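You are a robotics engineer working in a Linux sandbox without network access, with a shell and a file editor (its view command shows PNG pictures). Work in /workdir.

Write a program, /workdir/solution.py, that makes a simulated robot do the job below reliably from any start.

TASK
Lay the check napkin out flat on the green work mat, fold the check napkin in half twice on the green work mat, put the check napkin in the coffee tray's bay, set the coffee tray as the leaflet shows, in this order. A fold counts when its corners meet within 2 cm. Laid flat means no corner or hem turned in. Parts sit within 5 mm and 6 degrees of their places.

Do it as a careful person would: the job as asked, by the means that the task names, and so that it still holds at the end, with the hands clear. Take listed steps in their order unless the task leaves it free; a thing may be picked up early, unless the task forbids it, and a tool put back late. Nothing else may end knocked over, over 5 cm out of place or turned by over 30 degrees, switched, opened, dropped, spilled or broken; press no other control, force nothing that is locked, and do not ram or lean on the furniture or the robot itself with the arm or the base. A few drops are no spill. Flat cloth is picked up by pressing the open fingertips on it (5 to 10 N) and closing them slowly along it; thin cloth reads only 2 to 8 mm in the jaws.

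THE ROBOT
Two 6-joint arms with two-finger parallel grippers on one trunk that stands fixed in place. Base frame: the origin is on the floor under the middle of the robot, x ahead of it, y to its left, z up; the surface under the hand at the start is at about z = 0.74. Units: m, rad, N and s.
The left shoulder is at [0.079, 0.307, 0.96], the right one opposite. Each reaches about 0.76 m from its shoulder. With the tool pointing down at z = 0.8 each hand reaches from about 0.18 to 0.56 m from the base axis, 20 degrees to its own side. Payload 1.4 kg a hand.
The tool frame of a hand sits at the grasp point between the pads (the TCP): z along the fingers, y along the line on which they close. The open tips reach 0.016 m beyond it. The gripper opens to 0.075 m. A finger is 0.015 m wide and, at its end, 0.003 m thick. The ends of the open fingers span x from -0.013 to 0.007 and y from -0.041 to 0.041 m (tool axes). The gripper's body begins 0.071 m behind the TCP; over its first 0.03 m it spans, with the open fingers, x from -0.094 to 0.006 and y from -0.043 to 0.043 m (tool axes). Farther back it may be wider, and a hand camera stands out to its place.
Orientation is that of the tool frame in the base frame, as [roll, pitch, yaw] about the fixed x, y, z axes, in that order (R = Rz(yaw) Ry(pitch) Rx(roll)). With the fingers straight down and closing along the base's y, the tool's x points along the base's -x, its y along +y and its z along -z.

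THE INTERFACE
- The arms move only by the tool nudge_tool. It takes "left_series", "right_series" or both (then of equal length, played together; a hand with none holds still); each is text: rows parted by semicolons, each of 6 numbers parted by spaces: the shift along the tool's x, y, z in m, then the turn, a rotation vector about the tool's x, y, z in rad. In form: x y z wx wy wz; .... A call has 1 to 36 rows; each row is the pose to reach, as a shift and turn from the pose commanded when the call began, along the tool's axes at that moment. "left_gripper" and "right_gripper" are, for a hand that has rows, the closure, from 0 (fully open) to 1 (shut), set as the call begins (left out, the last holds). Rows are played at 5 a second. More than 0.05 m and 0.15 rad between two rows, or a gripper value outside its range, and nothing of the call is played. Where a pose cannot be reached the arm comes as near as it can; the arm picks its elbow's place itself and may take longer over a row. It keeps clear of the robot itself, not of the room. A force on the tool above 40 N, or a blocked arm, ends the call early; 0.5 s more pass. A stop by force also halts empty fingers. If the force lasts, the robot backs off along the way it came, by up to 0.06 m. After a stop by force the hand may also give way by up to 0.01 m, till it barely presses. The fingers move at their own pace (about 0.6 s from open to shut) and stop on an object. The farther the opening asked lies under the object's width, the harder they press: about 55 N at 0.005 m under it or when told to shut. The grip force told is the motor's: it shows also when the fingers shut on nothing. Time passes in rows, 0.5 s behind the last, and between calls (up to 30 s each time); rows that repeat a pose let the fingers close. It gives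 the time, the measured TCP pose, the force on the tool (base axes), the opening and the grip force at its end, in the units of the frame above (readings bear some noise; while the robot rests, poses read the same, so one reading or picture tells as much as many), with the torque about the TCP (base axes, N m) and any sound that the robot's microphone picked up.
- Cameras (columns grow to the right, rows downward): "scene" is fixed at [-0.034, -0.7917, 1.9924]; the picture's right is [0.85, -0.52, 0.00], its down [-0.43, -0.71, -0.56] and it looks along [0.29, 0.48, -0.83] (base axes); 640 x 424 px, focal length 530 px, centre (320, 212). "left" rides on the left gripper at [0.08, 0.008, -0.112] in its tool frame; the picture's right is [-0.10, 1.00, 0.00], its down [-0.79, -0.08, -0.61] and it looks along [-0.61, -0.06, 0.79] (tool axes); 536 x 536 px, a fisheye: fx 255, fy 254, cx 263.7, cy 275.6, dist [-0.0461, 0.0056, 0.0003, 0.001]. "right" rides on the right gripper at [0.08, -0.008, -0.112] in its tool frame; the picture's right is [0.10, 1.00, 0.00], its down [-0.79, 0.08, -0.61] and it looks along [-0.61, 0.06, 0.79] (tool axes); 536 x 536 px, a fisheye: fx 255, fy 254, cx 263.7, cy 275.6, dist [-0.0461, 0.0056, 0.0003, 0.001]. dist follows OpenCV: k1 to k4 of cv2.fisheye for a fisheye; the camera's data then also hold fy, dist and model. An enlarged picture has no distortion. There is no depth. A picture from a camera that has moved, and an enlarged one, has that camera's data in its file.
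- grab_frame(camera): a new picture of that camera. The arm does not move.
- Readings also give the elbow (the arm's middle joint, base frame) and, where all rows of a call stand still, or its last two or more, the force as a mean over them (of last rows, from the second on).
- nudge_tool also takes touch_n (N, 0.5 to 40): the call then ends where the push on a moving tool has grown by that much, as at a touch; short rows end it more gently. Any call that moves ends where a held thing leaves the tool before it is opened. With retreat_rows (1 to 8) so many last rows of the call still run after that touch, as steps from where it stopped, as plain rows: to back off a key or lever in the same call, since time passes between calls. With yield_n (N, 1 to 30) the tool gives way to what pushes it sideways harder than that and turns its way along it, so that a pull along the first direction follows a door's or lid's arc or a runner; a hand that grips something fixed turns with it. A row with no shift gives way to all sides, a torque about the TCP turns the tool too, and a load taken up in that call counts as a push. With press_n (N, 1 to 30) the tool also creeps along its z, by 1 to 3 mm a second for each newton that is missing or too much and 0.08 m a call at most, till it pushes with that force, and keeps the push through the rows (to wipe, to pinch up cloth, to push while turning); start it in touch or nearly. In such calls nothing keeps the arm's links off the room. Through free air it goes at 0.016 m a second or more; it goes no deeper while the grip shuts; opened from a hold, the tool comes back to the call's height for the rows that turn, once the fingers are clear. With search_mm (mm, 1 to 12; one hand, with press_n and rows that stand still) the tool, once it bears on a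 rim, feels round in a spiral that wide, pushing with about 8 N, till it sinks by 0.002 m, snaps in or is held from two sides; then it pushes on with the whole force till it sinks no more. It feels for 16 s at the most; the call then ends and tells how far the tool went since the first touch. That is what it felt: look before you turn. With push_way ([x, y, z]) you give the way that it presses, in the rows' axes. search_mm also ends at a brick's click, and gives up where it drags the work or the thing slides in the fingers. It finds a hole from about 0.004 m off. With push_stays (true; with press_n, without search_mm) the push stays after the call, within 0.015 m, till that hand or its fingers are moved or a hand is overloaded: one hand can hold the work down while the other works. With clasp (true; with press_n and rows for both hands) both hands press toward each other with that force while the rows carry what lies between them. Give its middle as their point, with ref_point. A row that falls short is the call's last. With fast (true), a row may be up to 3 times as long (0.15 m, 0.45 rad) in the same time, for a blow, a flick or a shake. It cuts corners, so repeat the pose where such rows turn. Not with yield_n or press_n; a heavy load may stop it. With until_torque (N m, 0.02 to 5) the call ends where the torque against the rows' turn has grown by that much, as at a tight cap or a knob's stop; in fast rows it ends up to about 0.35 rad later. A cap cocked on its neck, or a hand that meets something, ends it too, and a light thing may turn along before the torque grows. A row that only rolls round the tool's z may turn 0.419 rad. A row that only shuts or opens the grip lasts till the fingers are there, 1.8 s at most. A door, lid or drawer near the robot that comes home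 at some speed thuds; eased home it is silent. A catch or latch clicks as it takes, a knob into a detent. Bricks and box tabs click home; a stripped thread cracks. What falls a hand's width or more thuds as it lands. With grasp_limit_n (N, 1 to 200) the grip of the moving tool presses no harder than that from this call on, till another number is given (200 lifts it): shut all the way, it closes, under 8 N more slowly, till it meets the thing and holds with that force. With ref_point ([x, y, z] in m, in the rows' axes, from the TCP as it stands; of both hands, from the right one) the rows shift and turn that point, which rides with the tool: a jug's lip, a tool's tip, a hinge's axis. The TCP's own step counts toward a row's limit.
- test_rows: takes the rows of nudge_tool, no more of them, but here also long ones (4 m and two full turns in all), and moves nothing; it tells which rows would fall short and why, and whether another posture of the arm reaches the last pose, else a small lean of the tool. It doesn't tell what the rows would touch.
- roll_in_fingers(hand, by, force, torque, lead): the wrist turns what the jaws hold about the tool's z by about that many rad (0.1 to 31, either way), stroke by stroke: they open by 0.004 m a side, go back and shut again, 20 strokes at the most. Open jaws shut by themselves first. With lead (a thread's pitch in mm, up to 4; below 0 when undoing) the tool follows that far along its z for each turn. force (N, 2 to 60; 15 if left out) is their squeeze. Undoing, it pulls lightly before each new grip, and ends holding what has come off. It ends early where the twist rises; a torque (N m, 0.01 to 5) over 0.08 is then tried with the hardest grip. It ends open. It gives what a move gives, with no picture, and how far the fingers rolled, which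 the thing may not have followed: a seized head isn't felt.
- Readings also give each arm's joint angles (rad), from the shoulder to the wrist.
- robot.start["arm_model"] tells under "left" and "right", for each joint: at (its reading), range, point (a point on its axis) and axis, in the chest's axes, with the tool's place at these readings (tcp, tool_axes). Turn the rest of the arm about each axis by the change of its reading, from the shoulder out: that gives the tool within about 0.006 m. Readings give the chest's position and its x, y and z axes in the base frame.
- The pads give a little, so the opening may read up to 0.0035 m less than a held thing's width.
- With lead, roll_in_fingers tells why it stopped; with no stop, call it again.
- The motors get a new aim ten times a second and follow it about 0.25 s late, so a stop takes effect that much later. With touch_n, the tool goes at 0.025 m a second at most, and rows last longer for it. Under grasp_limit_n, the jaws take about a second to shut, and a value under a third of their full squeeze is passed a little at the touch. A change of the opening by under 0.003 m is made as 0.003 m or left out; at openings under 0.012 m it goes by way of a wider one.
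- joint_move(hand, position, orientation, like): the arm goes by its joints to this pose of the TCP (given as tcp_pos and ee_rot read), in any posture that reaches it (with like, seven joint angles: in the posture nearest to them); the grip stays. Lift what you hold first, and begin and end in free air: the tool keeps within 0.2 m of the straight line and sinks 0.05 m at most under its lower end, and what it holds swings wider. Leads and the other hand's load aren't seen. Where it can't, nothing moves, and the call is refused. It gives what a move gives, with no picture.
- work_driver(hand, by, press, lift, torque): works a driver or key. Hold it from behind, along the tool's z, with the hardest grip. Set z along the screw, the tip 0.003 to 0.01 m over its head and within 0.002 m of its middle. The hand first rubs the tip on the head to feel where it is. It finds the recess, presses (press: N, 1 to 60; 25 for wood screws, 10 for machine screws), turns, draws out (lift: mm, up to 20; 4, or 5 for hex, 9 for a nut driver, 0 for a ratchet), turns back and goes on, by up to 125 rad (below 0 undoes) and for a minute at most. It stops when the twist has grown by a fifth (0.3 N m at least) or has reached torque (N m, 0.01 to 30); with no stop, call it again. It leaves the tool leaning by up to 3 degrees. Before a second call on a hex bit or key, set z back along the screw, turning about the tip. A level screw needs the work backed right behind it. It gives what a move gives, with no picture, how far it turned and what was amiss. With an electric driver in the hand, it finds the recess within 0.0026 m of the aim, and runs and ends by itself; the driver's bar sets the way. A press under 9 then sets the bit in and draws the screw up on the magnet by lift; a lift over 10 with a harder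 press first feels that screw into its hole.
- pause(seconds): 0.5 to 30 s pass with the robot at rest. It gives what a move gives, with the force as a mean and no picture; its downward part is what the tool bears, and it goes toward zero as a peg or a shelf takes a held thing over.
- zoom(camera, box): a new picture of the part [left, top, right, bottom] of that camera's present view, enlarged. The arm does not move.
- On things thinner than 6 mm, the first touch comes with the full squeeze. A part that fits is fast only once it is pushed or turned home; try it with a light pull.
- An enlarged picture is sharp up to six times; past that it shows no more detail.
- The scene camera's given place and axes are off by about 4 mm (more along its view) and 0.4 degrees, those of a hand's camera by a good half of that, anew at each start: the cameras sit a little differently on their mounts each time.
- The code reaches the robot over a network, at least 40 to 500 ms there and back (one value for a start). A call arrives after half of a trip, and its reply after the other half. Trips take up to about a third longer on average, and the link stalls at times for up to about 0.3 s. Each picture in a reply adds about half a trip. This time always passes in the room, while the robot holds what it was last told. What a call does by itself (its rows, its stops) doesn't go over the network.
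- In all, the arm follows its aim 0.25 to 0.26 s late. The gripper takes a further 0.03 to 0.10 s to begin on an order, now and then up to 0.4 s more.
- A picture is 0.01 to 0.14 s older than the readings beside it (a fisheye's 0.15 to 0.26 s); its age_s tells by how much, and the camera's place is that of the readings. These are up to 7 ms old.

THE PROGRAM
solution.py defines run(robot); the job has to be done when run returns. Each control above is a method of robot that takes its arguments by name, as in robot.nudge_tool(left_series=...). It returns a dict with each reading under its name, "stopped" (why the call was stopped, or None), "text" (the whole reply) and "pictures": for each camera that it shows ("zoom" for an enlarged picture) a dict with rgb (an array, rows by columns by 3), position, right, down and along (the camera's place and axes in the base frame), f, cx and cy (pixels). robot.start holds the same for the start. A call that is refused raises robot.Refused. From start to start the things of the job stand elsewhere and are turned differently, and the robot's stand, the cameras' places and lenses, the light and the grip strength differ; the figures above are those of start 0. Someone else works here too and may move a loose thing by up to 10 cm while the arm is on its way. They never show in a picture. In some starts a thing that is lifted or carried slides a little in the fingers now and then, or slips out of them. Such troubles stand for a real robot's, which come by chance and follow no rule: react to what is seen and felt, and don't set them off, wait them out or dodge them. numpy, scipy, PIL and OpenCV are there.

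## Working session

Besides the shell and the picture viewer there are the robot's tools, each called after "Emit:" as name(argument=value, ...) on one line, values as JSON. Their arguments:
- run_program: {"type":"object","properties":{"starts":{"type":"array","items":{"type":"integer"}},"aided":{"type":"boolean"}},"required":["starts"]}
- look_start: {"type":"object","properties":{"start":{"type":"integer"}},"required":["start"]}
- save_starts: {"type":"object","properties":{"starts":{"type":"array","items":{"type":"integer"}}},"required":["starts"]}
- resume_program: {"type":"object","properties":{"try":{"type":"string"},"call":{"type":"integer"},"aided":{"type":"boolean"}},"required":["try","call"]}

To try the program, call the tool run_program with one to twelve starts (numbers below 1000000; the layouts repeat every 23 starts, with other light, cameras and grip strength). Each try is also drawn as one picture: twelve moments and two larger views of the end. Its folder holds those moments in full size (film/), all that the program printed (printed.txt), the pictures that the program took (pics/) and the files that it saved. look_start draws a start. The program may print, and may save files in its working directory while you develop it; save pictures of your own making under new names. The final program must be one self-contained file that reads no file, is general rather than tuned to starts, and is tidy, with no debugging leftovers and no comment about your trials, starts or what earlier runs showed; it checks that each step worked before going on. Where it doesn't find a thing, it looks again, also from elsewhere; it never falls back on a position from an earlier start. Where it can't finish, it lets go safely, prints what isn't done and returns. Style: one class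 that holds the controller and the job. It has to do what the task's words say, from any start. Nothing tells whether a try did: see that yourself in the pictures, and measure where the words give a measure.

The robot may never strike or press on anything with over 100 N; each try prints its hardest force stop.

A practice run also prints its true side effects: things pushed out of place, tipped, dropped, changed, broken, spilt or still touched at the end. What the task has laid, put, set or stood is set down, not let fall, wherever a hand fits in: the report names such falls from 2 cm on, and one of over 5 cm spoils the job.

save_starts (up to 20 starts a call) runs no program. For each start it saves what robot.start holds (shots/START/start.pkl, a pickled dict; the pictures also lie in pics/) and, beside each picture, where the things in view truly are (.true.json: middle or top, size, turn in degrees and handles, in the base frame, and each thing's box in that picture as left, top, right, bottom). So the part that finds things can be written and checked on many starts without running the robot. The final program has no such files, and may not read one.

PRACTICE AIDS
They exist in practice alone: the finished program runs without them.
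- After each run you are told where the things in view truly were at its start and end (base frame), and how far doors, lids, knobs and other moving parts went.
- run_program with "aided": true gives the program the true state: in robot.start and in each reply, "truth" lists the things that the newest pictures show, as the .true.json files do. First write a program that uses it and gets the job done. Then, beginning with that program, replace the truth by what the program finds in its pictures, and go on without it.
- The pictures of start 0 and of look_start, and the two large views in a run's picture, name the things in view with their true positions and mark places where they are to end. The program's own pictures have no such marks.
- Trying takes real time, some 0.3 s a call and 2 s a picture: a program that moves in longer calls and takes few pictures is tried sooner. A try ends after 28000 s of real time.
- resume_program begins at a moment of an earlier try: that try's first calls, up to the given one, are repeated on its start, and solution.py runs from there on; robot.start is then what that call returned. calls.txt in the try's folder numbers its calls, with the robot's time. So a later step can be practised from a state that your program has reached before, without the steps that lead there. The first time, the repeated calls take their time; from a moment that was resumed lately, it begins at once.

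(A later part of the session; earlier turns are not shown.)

View /workdir/v/a.png

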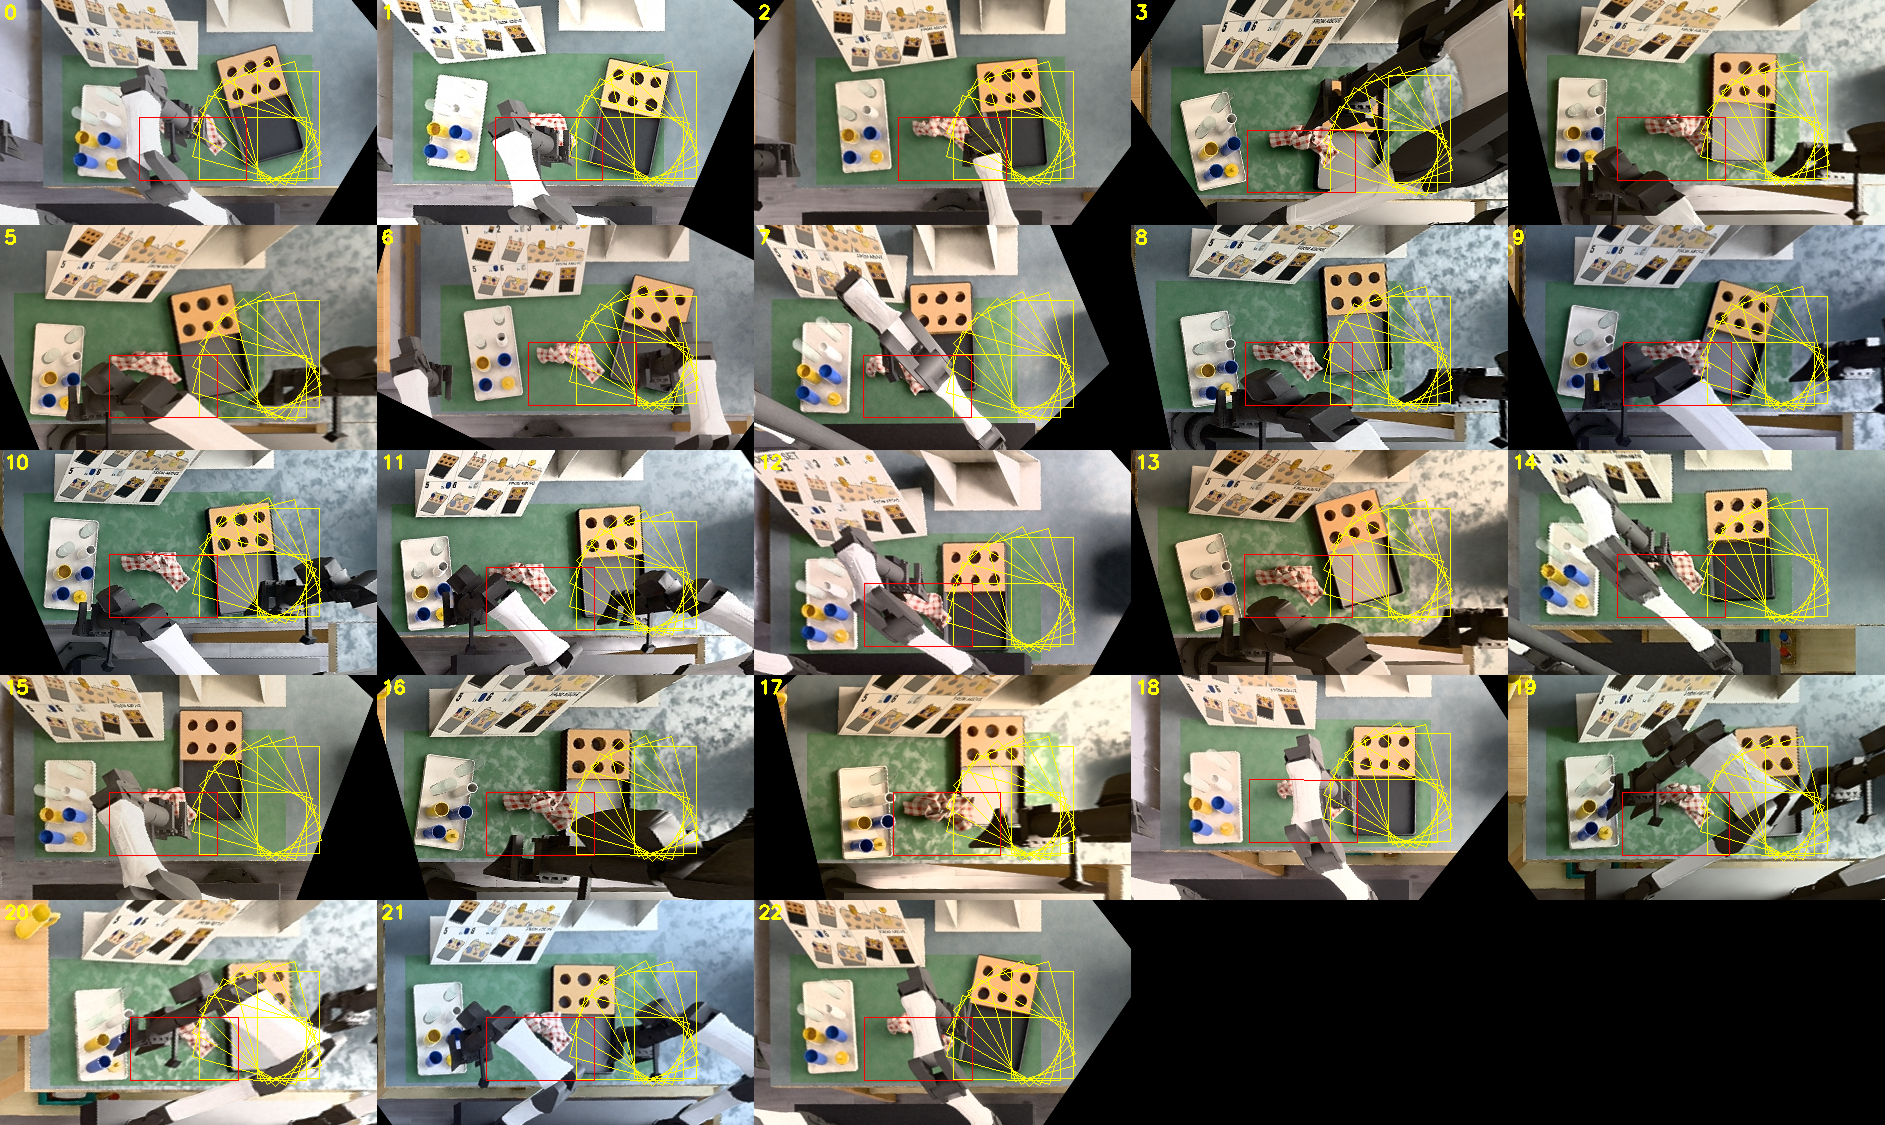

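```bash
cd /workdir && wc -l src/* && cat src/a_head.py src/b_geom.py src/c_tray.py
```

```text
   53 src/a_head.py
  197 src/b_geom.py
   89 src/c_tray.py
  198 src/d_napkin.py
   88 src/dev.py
  403 src/k_motion.py
  386 src/l_cloth.py
 1414 total
"""Lay a napkin flat, fold it twice, put it in the coffee tray's bay and set the tray.

Lengths are in metres. Headings and leans given as plain numbers are in degrees. A hand's pose
is (place of the fingertips, tool axes), both in the base frame and corrected by the calibration.
"""
from itertools import permutations, product

import cv2
import numpy as np
from scipy.ndimage import binary_fill_holes, map_coordinates
from scipy.optimize import least_squares
from scipy.spatial.transform import Rotation

HANDS = ("left", "right")
SIDE = {"left": 1, "right": -1}
UP = np.array([0.0, 0.0, 1.0])
TABLE = 0.74
CLEAR = TABLE + 0.115           # fingertips at this height pass over everything on the mat
MAT_DEPTH = 0.51

# The arms.
TIP = 0.016                     # from the TCP to the fingertips
JAW = 0.075
JOINTS = [0, 1, 3, 4, 5, 6]     # the readings also list a joint that never moves
STIFFNESS = np.array([80.0, 80.0, 80.0, 10.0, 10.0, 10.0])
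FRICTION_LAG = np.array([0.004, 0.013, 0.010, 0.008, 0.005, 0.007])
# Balls (x, y, z, radius) that cover a hand, from the fingertips and in the tool's axes.
BULK = np.array([[-0.015, 0, -0.04, 0.028], [-0.065, 0, -0.085, 0.035], [-0.044, 0, -0.1, 0.055],
                 [-0.06, 0.035, -0.11, 0.035], [-0.06, -0.035, -0.11, 0.035], [-0.044, 0, -0.16, 0.045],
                 [-0.044, 0, -0.21, 0.055], [0.08, 0, -0.128, 0.028]])
TRUNK = 0.172                   # the hands keep ahead of this x
# How far off an arm may be: its joints, its fingertips at the home pose, its camera's mount.
ARM_SPREAD = np.array([0.008, 0.012, 0.016, 0.05, 0.025, 0.04] + [0.003] * 6)

# The coffee tray, in its own frame: x from its middle toward the cork insert.
TRAY_HALF = np.array([0.215, 0.125])
BAY = -0.095
BAY_FLOOR = TABLE + 0.006
CORK_TOP = TABLE + 0.018
CORK_SPAN = (0.020, 0.208, 0.118)
HOLES = {"far left": (0.155, 0.075, 0.023), "far middle": (0.155, 0.0, 0.028),
         "far right": (0.155, -0.075, 0.023), "near left": (0.065, 0.075, 0.026),
         "near middle": (0.065, 0.0, 0.022), "near right": (0.065, -0.075, 0.026)}
CROCKERY_HALF = np.array([0.18, 0.095])


NAPKIN = 0.328
CHECK = 0.0296                  # the period of its pattern
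PINCH = 0.04                    # the jaws' opening that takes up one layer
STUB = 0.04                     # from a corner to a pinch on its hem; nearer, the corner curls
SCOOP = 0.054                   # the jaws' opening that takes all layers at an edge
PLEAT = 0.049                   # how much of the cloth they gather there
CELL = 0.002                    # of the maps in which it is measured

# ---------------------------------------------------------------- geometry

def rotation(vector):
    return Rotation.from_rotvec(vector).as_matrix()


def rotation_vector(matrix):
    return Rotation.from_matrix(matrix).as_rotvec()


def about_z(degrees):
    return rotation(np.multiply.outer(np.radians(degrees), UP))


def length(vector):
    return np.linalg.norm(vector, axis=-1)


def unit(vector):
    return vector / (length(vector)[..., None] + 1e-12)


def way(degrees):
    """The level unit vector with this heading."""
    return np.stack([np.cos(np.radians(degrees)), np.sin(np.radians(degrees))], -1)


def heading_of(vector):
    return np.degrees(np.arctan2(vector[..., 1], vector[..., 0]))


def wrap(degrees):
    return (degrees + 180) % 360 - 180


def at_height(place, z):
    place = np.asarray(place, float)[..., :2]
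    return np.concatenate([place, np.zeros_like(place[..., :1]) + np.asarray(z)[..., None]], -1)


def placed(pose, points):
    """Points of a thing's own frame in the base frame, for its pose (x, y, heading)."""
    return pose[:2] + np.asarray(points, float)[..., :2] @ about_z(pose[2])[:2, :2].T


def unplaced(pose, points):
    """Points of the base frame in a thing's own frame."""
    return (np.asarray(points, float)[..., :2] - pose[:2]) @ about_z(pose[2])[:2, :2]


def pointing(heading, lean=0.0, tilt=0.0):
    """Tool axes: fingers down and closing across the heading; the tips lean ahead and tilt left."""
    return (about_z(heading) @ rotation([np.radians(tilt), 0, 0]) @ rotation([0, -np.radians(lean), 0])
            @ np.diag([-1.0, 1.0, -1.0]))


def standing(place, z, heading, lean=0.0, tilt=0.0):
    """The pose in which the lowest edge of the fingertips stands z above the table at a place."""
    axes = pointing(heading, lean, tilt)
    return at_height(place, TABLE + z) - 0.005 * min(1, lean / 10) * axes[:, 0], axes


def forward(arm, joints):
    """TCP, tool axes, joint points and joint axes as the motors read them, for rows of angles."""
    turn = np.tile(np.eye(3), (len(joints), 1, 1))
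    shift = np.zeros((len(joints), 3))
    points, axes = [], []
    for axis, point, angle in zip(arm["axis"], arm["point"], (joints - arm["at"]).T):
        points.append(turn @ point + shift)
        axes.append(turn @ axis)
        step = rotation(angle[:, None] * axis)
        shift = shift + np.einsum("nij,nj->ni", turn, point - step @ point)
        turn = turn @ step
    return turn @ arm["tcp"] + shift, turn @ arm["axes"], np.stack(points, 1), np.stack(axes, 1)


def true_pose(arm, joints, error):
    """Fingertips, tool axes and Jacobian, given the joints' offsets and the arm's shift."""
    tcp, axes, points, joint_axes = forward(arm, joints + error[:6])
    tip = tcp + TIP * axes[:, :, 2]
    return tip + error[6:9], axes, np.concatenate([np.cross(joint_axes, tip[:, None] - points), joint_axes], 2)


def inverse(arm, tips, axes):
    """Joint angles for rows of poses, and which of them the arm reaches with room to spare."""
    tips, axes = np.reshape(tips, (-1, 3)), np.reshape(axes, (-1, 3, 3))
    bearing = heading_of(tips - arm["point"][0])
    joints = np.tile([0, 0.5, 1.5, 0.8, 1.57, 0], (len(tips), 1))
    joints[:, 0] = np.radians(bearing) * arm["axis"][0, 2]
    roll = np.radians(wrap(heading_of(axes[:, :, 1]) - 90 - bearing))
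    joints[:, 5] = -np.clip(roll, -2, 2) * np.sign(arm["axis"][5] @ arm["axes"][:, 2])
    weight = np.array([1, 1, 1, 0.2, 0.2, 0.2])
    for _ in range(14):
        tip, now, jacobian = true_pose(arm, joints, arm["error"])
        miss = np.c_[tips - tip, rotation_vector(axes @ now.transpose(0, 2, 1))] * weight
        if length(miss).max() < 3e-5:
            break
        jacobian = jacobian * weight
        normal = jacobian @ jacobian.transpose(0, 2, 1) + 1e-5 * np.eye(6)
        step = np.linalg.solve(normal, jacobian @ miss[..., None])[..., 0]
        step *= np.minimum(1, 0.5 / (np.abs(step).max(1, keepdims=True) + 1e-9))
        joints = np.clip(joints + step, arm["low"], arm["high"])
    return joints, length(miss) < 4e-4


def leaning_inverse(arm, tips, axes):
    """As inverse, but the tool leans away from the shoulder as far as each pose needs."""
    joints, reached = inverse(arm, tips, axes)
    short = np.flatnonzero(~reached)
    if len(short):
        angles = np.radians(np.arange(3, 76, 3))
        across = unit(np.cross(tips[short] - arm["point"][0], UP))
        leans = rotation((across[:, None] * angles[:, None]).reshape(-1, 3))
        found, good = inverse(arm, np.repeat(tips[short], len(angles), 0),
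                              leans @ np.repeat(axes[short], len(angles), 0))
        good = good.reshape(len(short), -1)
        joints[short] = found.reshape(len(short), -1, 6)[np.arange(len(short)), good.argmax(1)]
        reached[short] = good.any(1)
    return joints, reached


# ---------------------------------------------------------------- pictures

def project(view, points):
    """Pixels (column, row) of points; far outside the picture where the lens can't see them."""
    local = (np.asarray(points, float) - view["position"]) @ view["axes"].T
    radius = np.hypot(local[..., 0], local[..., 1]) + 1e-12
    angle = np.arctan2(radius, local[..., 2])
    if "dist" in view:
        spread = angle * np.polyval(np.r_[view["dist"][::-1], 1], angle ** 2)
        spread = np.where(spread < 0.98 * len(view["rgb"]) / 2 / view["f"], spread, 50)
    else:
        spread = np.tan(np.minimum(angle, 1.5))
    focal = np.array([view["f"], view.get("fy", view["f"])])
    return local[..., :2] * (spread / radius)[..., None] * focal + [view["cx"], view["cy"]]


def sample(image, pixels):
    return map_coordinates(image, np.moveaxis(pixels, -1, 0)[::-1], order=1)


def shifted(view, change, pivot):
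    """The view with its camera turned about the pivot by change[:3] and moved by change[3:]."""
    turn = rotation(change[:3])
    return {**view, "axes": view["axes"] @ turn.T,
            "position": pivot + turn @ (view["position"] - pivot) + change[3:]}


def grid(middle, half, cell):
    """Level places round a middle; x grows with the row and y with the column."""
    xs, ys = (np.arange(-round(h / cell), round(h / cell) + 1) * cell for h in np.ones(2) * half)
    return np.stack(np.meshgrid(xs + middle[0], ys + middle[1], indexing="ij"), -1)


def from_above(view, places, z):
    """The colours that the view shows at a grid of places on one level; black where unseen."""
    pixels = project(view, at_height(places, z)).astype(np.float32)
    return cv2.remap(view["rgb"], pixels, None, cv2.INTER_LINEAR).astype(np.float32)


def tints(rgb):
    """Red and blue against green, as logarithms: they change little with the light's strength."""
    logs = np.log(rgb.astype(np.float32) + 8)
    return logs[..., 0] - logs[..., 1], logs[..., 2] - logs[..., 1]


def best_match(image, places, pattern, half, headings, margin):
    """Score and pose (x, y, heading) at which a pattern, a function of own places, fits best."""
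    cell = places[1, 0, 0] - places[0, 0, 0]
    inside = ((places > places[0, 0] + margin) & (places < places[-1, -1] - margin)).all(-1)
    own = grid((0, 0), half, cell)
    best = (-1.0, None)
    for heading in headings:
        value = pattern(own @ about_z(heading)[:2, :2])
        known = ~np.isnan(value)
        value = np.where(known, value - np.nanmean(value), 0).astype(np.float32)
        mask = known.astype(np.float32)
        total, squares, overlap = (cv2.filter2D(a, -1, b, borderType=cv2.BORDER_CONSTANT) for a, b
                                   in ((image, mask), (image ** 2, mask), (image, value)))
        spread = np.maximum(squares - total ** 2 / mask.sum(), 0.01 * mask.sum() * image.var())
        score = inside * overlap / np.sqrt(spread * (value ** 2).sum() + 1e-9)
        peak = np.unravel_index(score.argmax(), score.shape)
        if score[peak] > best[0]:
            best = (score[peak], np.r_[places[peak], heading])
    return best


def edge_profiles(image, view, points, outward, reach):
    """Each outline point's pixel, the picture's direction across it, and the values that way."""
    pixels = project(view, points)
    along = project(view, points + 1e-3 * np.cross(outward, UP)) - pixels
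    across = unit(along[:, ::-1] * [1, -1])
    across *= np.sign(((project(view, points + 1e-3 * outward) - pixels) * across).sum(1))[:, None]
    offsets = np.arange(-reach, reach + 0.01, 0.25)
    return pixels, across, offsets, sample(image, pixels[:, None] + offsets[:, None] * across[:, None])


# ---------------------------------------------------------------- finding the trays and the mat

def cork_pattern(own):
    """One on the cork and zero in its holes and round it, with the cork's middle as origin."""
    near, far, half = CORK_SPAN
    x, y = own[..., 0] + (near + far) / 2, own[..., 1]
    beyond = np.maximum(np.maximum(near - x, x - far), np.abs(y) - half)
    value = beyond < 0
    for hole_x, hole_y, radius in HOLES.values():
        value &= np.hypot(x - hole_x, y - hole_y) > 0.9 * radius
    return np.where(beyond < 0.016, value, np.nan)


def cork_outline():
    """Points on the holes' rims and on the cork's free edge, and the way off the cork at each."""
    ring = way(np.arange(0, 360, 12))
    points = [np.array(hole[:2]) + hole[2] * ring for hole in HOLES.values()]
    across = np.arange(-0.105, 0.106, 0.0075)
    points.append(np.c_[np.full_like(across, CORK_SPAN[0]), across])
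    return np.vstack(points), np.vstack([-ring] * len(HOLES) + [np.tile([-1, 0], (len(across), 1))])


def corkness(rgb):
    return np.clip(rgb[..., 0] - 0.6 * rgb[..., 2], 0, None)


def search_cork(view, middle, half, headings):
    """Score and rough pose of the coffee tray near a place."""
    places = grid(middle, np.asarray(half) + 0.15, 0.005)
    image = corkness(from_above(view, places, CORK_TOP))
    score, pose = best_match(image, places, cork_pattern, 0.175, headings, margin=0.15)
    return score, np.r_[placed(pose, [-np.mean(CORK_SPAN[:2]), 0]), pose[2]]


def fit_cork(view, tray, pivot, leeway):
    """The camera's change that lays the cork's outline on its edges, its covariance, the share
    of the outline that was found, and the median miss in pixels."""
    own, outward = cork_outline()
    points = at_height(placed(tray, own), CORK_TOP)
    outward = at_height(outward, 0.0) @ about_z(tray[2]).T
    image = corkness(view["rgb"])
    scale = view["f"] / length(points.mean(0) - view["position"])
    leeway = np.r_[leeway, 0.5]     # the last unknown: how many pixels the bright cork blooms
    change = np.zeros(7)
    for reach in (0.009, 0.006, 0.004, 0.002, 0.001):
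        pixels, across, offsets, values = edge_profiles(
            image, shifted(view, change[:6], pivot), points, outward, max(reach * scale, 1.5) + 1.5)
        level = np.percentile(values[:, 0], 80)
        fall = values[:, :-4] - values[:, 4:]
        edge = (fall[:, 1:-1] >= fall[:, :-2]) & (fall[:, 1:-1] > fall[:, 2:])
        edge &= (fall[:, 1:-1] > 0.06 * level) & (values[:, :-6] > 0.65 * level)
        seen = edge.any(1)
        if seen.mean() < 0.15:
            return change[:6], np.eye(6), 0.0, np.inf
        edges = (pixels + offsets[3:-3][edge.argmax(1)][:, None] * across)[seen]

        def misses(change):
            off = project(shifted(view, change[:6], pivot), points[seen]) - edges
            return np.r_[(off * across[seen]).sum(1) + change[6], change / leeway]

        fit = least_squares(misses, change, loss="cauchy", f_scale=0.7, x_scale=leeway, max_nfev=15)
        change = fit.x
    miss = np.abs(fit.fun[:-7])
    covariance = np.linalg.inv(fit.jac.T @ fit.jac)[:6, :6]
    return change[:6], covariance, (miss < 0.8).sum() / len(seen), np.median(miss)


def greenness(rgb):
    red, blue = tints(rgb)
    return np.clip(np.minimum(-(red + blue) / 2, -2 * red), 0, 0.2)


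def crockery_pattern(own):
    beyond = (np.abs(own) - CROCKERY_HALF).max(-1)
    return np.where(beyond < 0.025, beyond > 0, np.nan)


def survey_mat(views, tray):
    """The x of the mat's near edge, and the crockery tray's pose and score."""
    places = grid((0.5, 0.15), (0.45, 0.65), 0.005)
    green = np.max([greenness(from_above(view, places, TABLE + 0.003)) for view in views], 0)
    profile = np.percentile(green[:, np.abs(places[0, :, 1] - 0.05) < 0.4], 80, axis=1)
    near = places[(np.convolve(profile > 0.5 * profile.max(), np.ones(4))[3:] == 4).argmax(), 0, 0] - 0.0025
    on_mat = (places[..., 0] > near) & (places[..., 0] < near + MAT_DEPTH) & ~within(tray, TRAY_HALF + 0.02, places)
    white = np.max([from_above(view, places, TABLE + 0.003).min(-1) for view in views], 0)
    lure = np.where(on_mat, green + 0.1 * (1 - np.minimum(white / 160, 1)), 0.15).astype(np.float32)
    score, crockery = best_match(lure, places, crockery_pattern, 0.24, np.arange(-30, 31, 3), 0.1)
    return near, crockery, score
```

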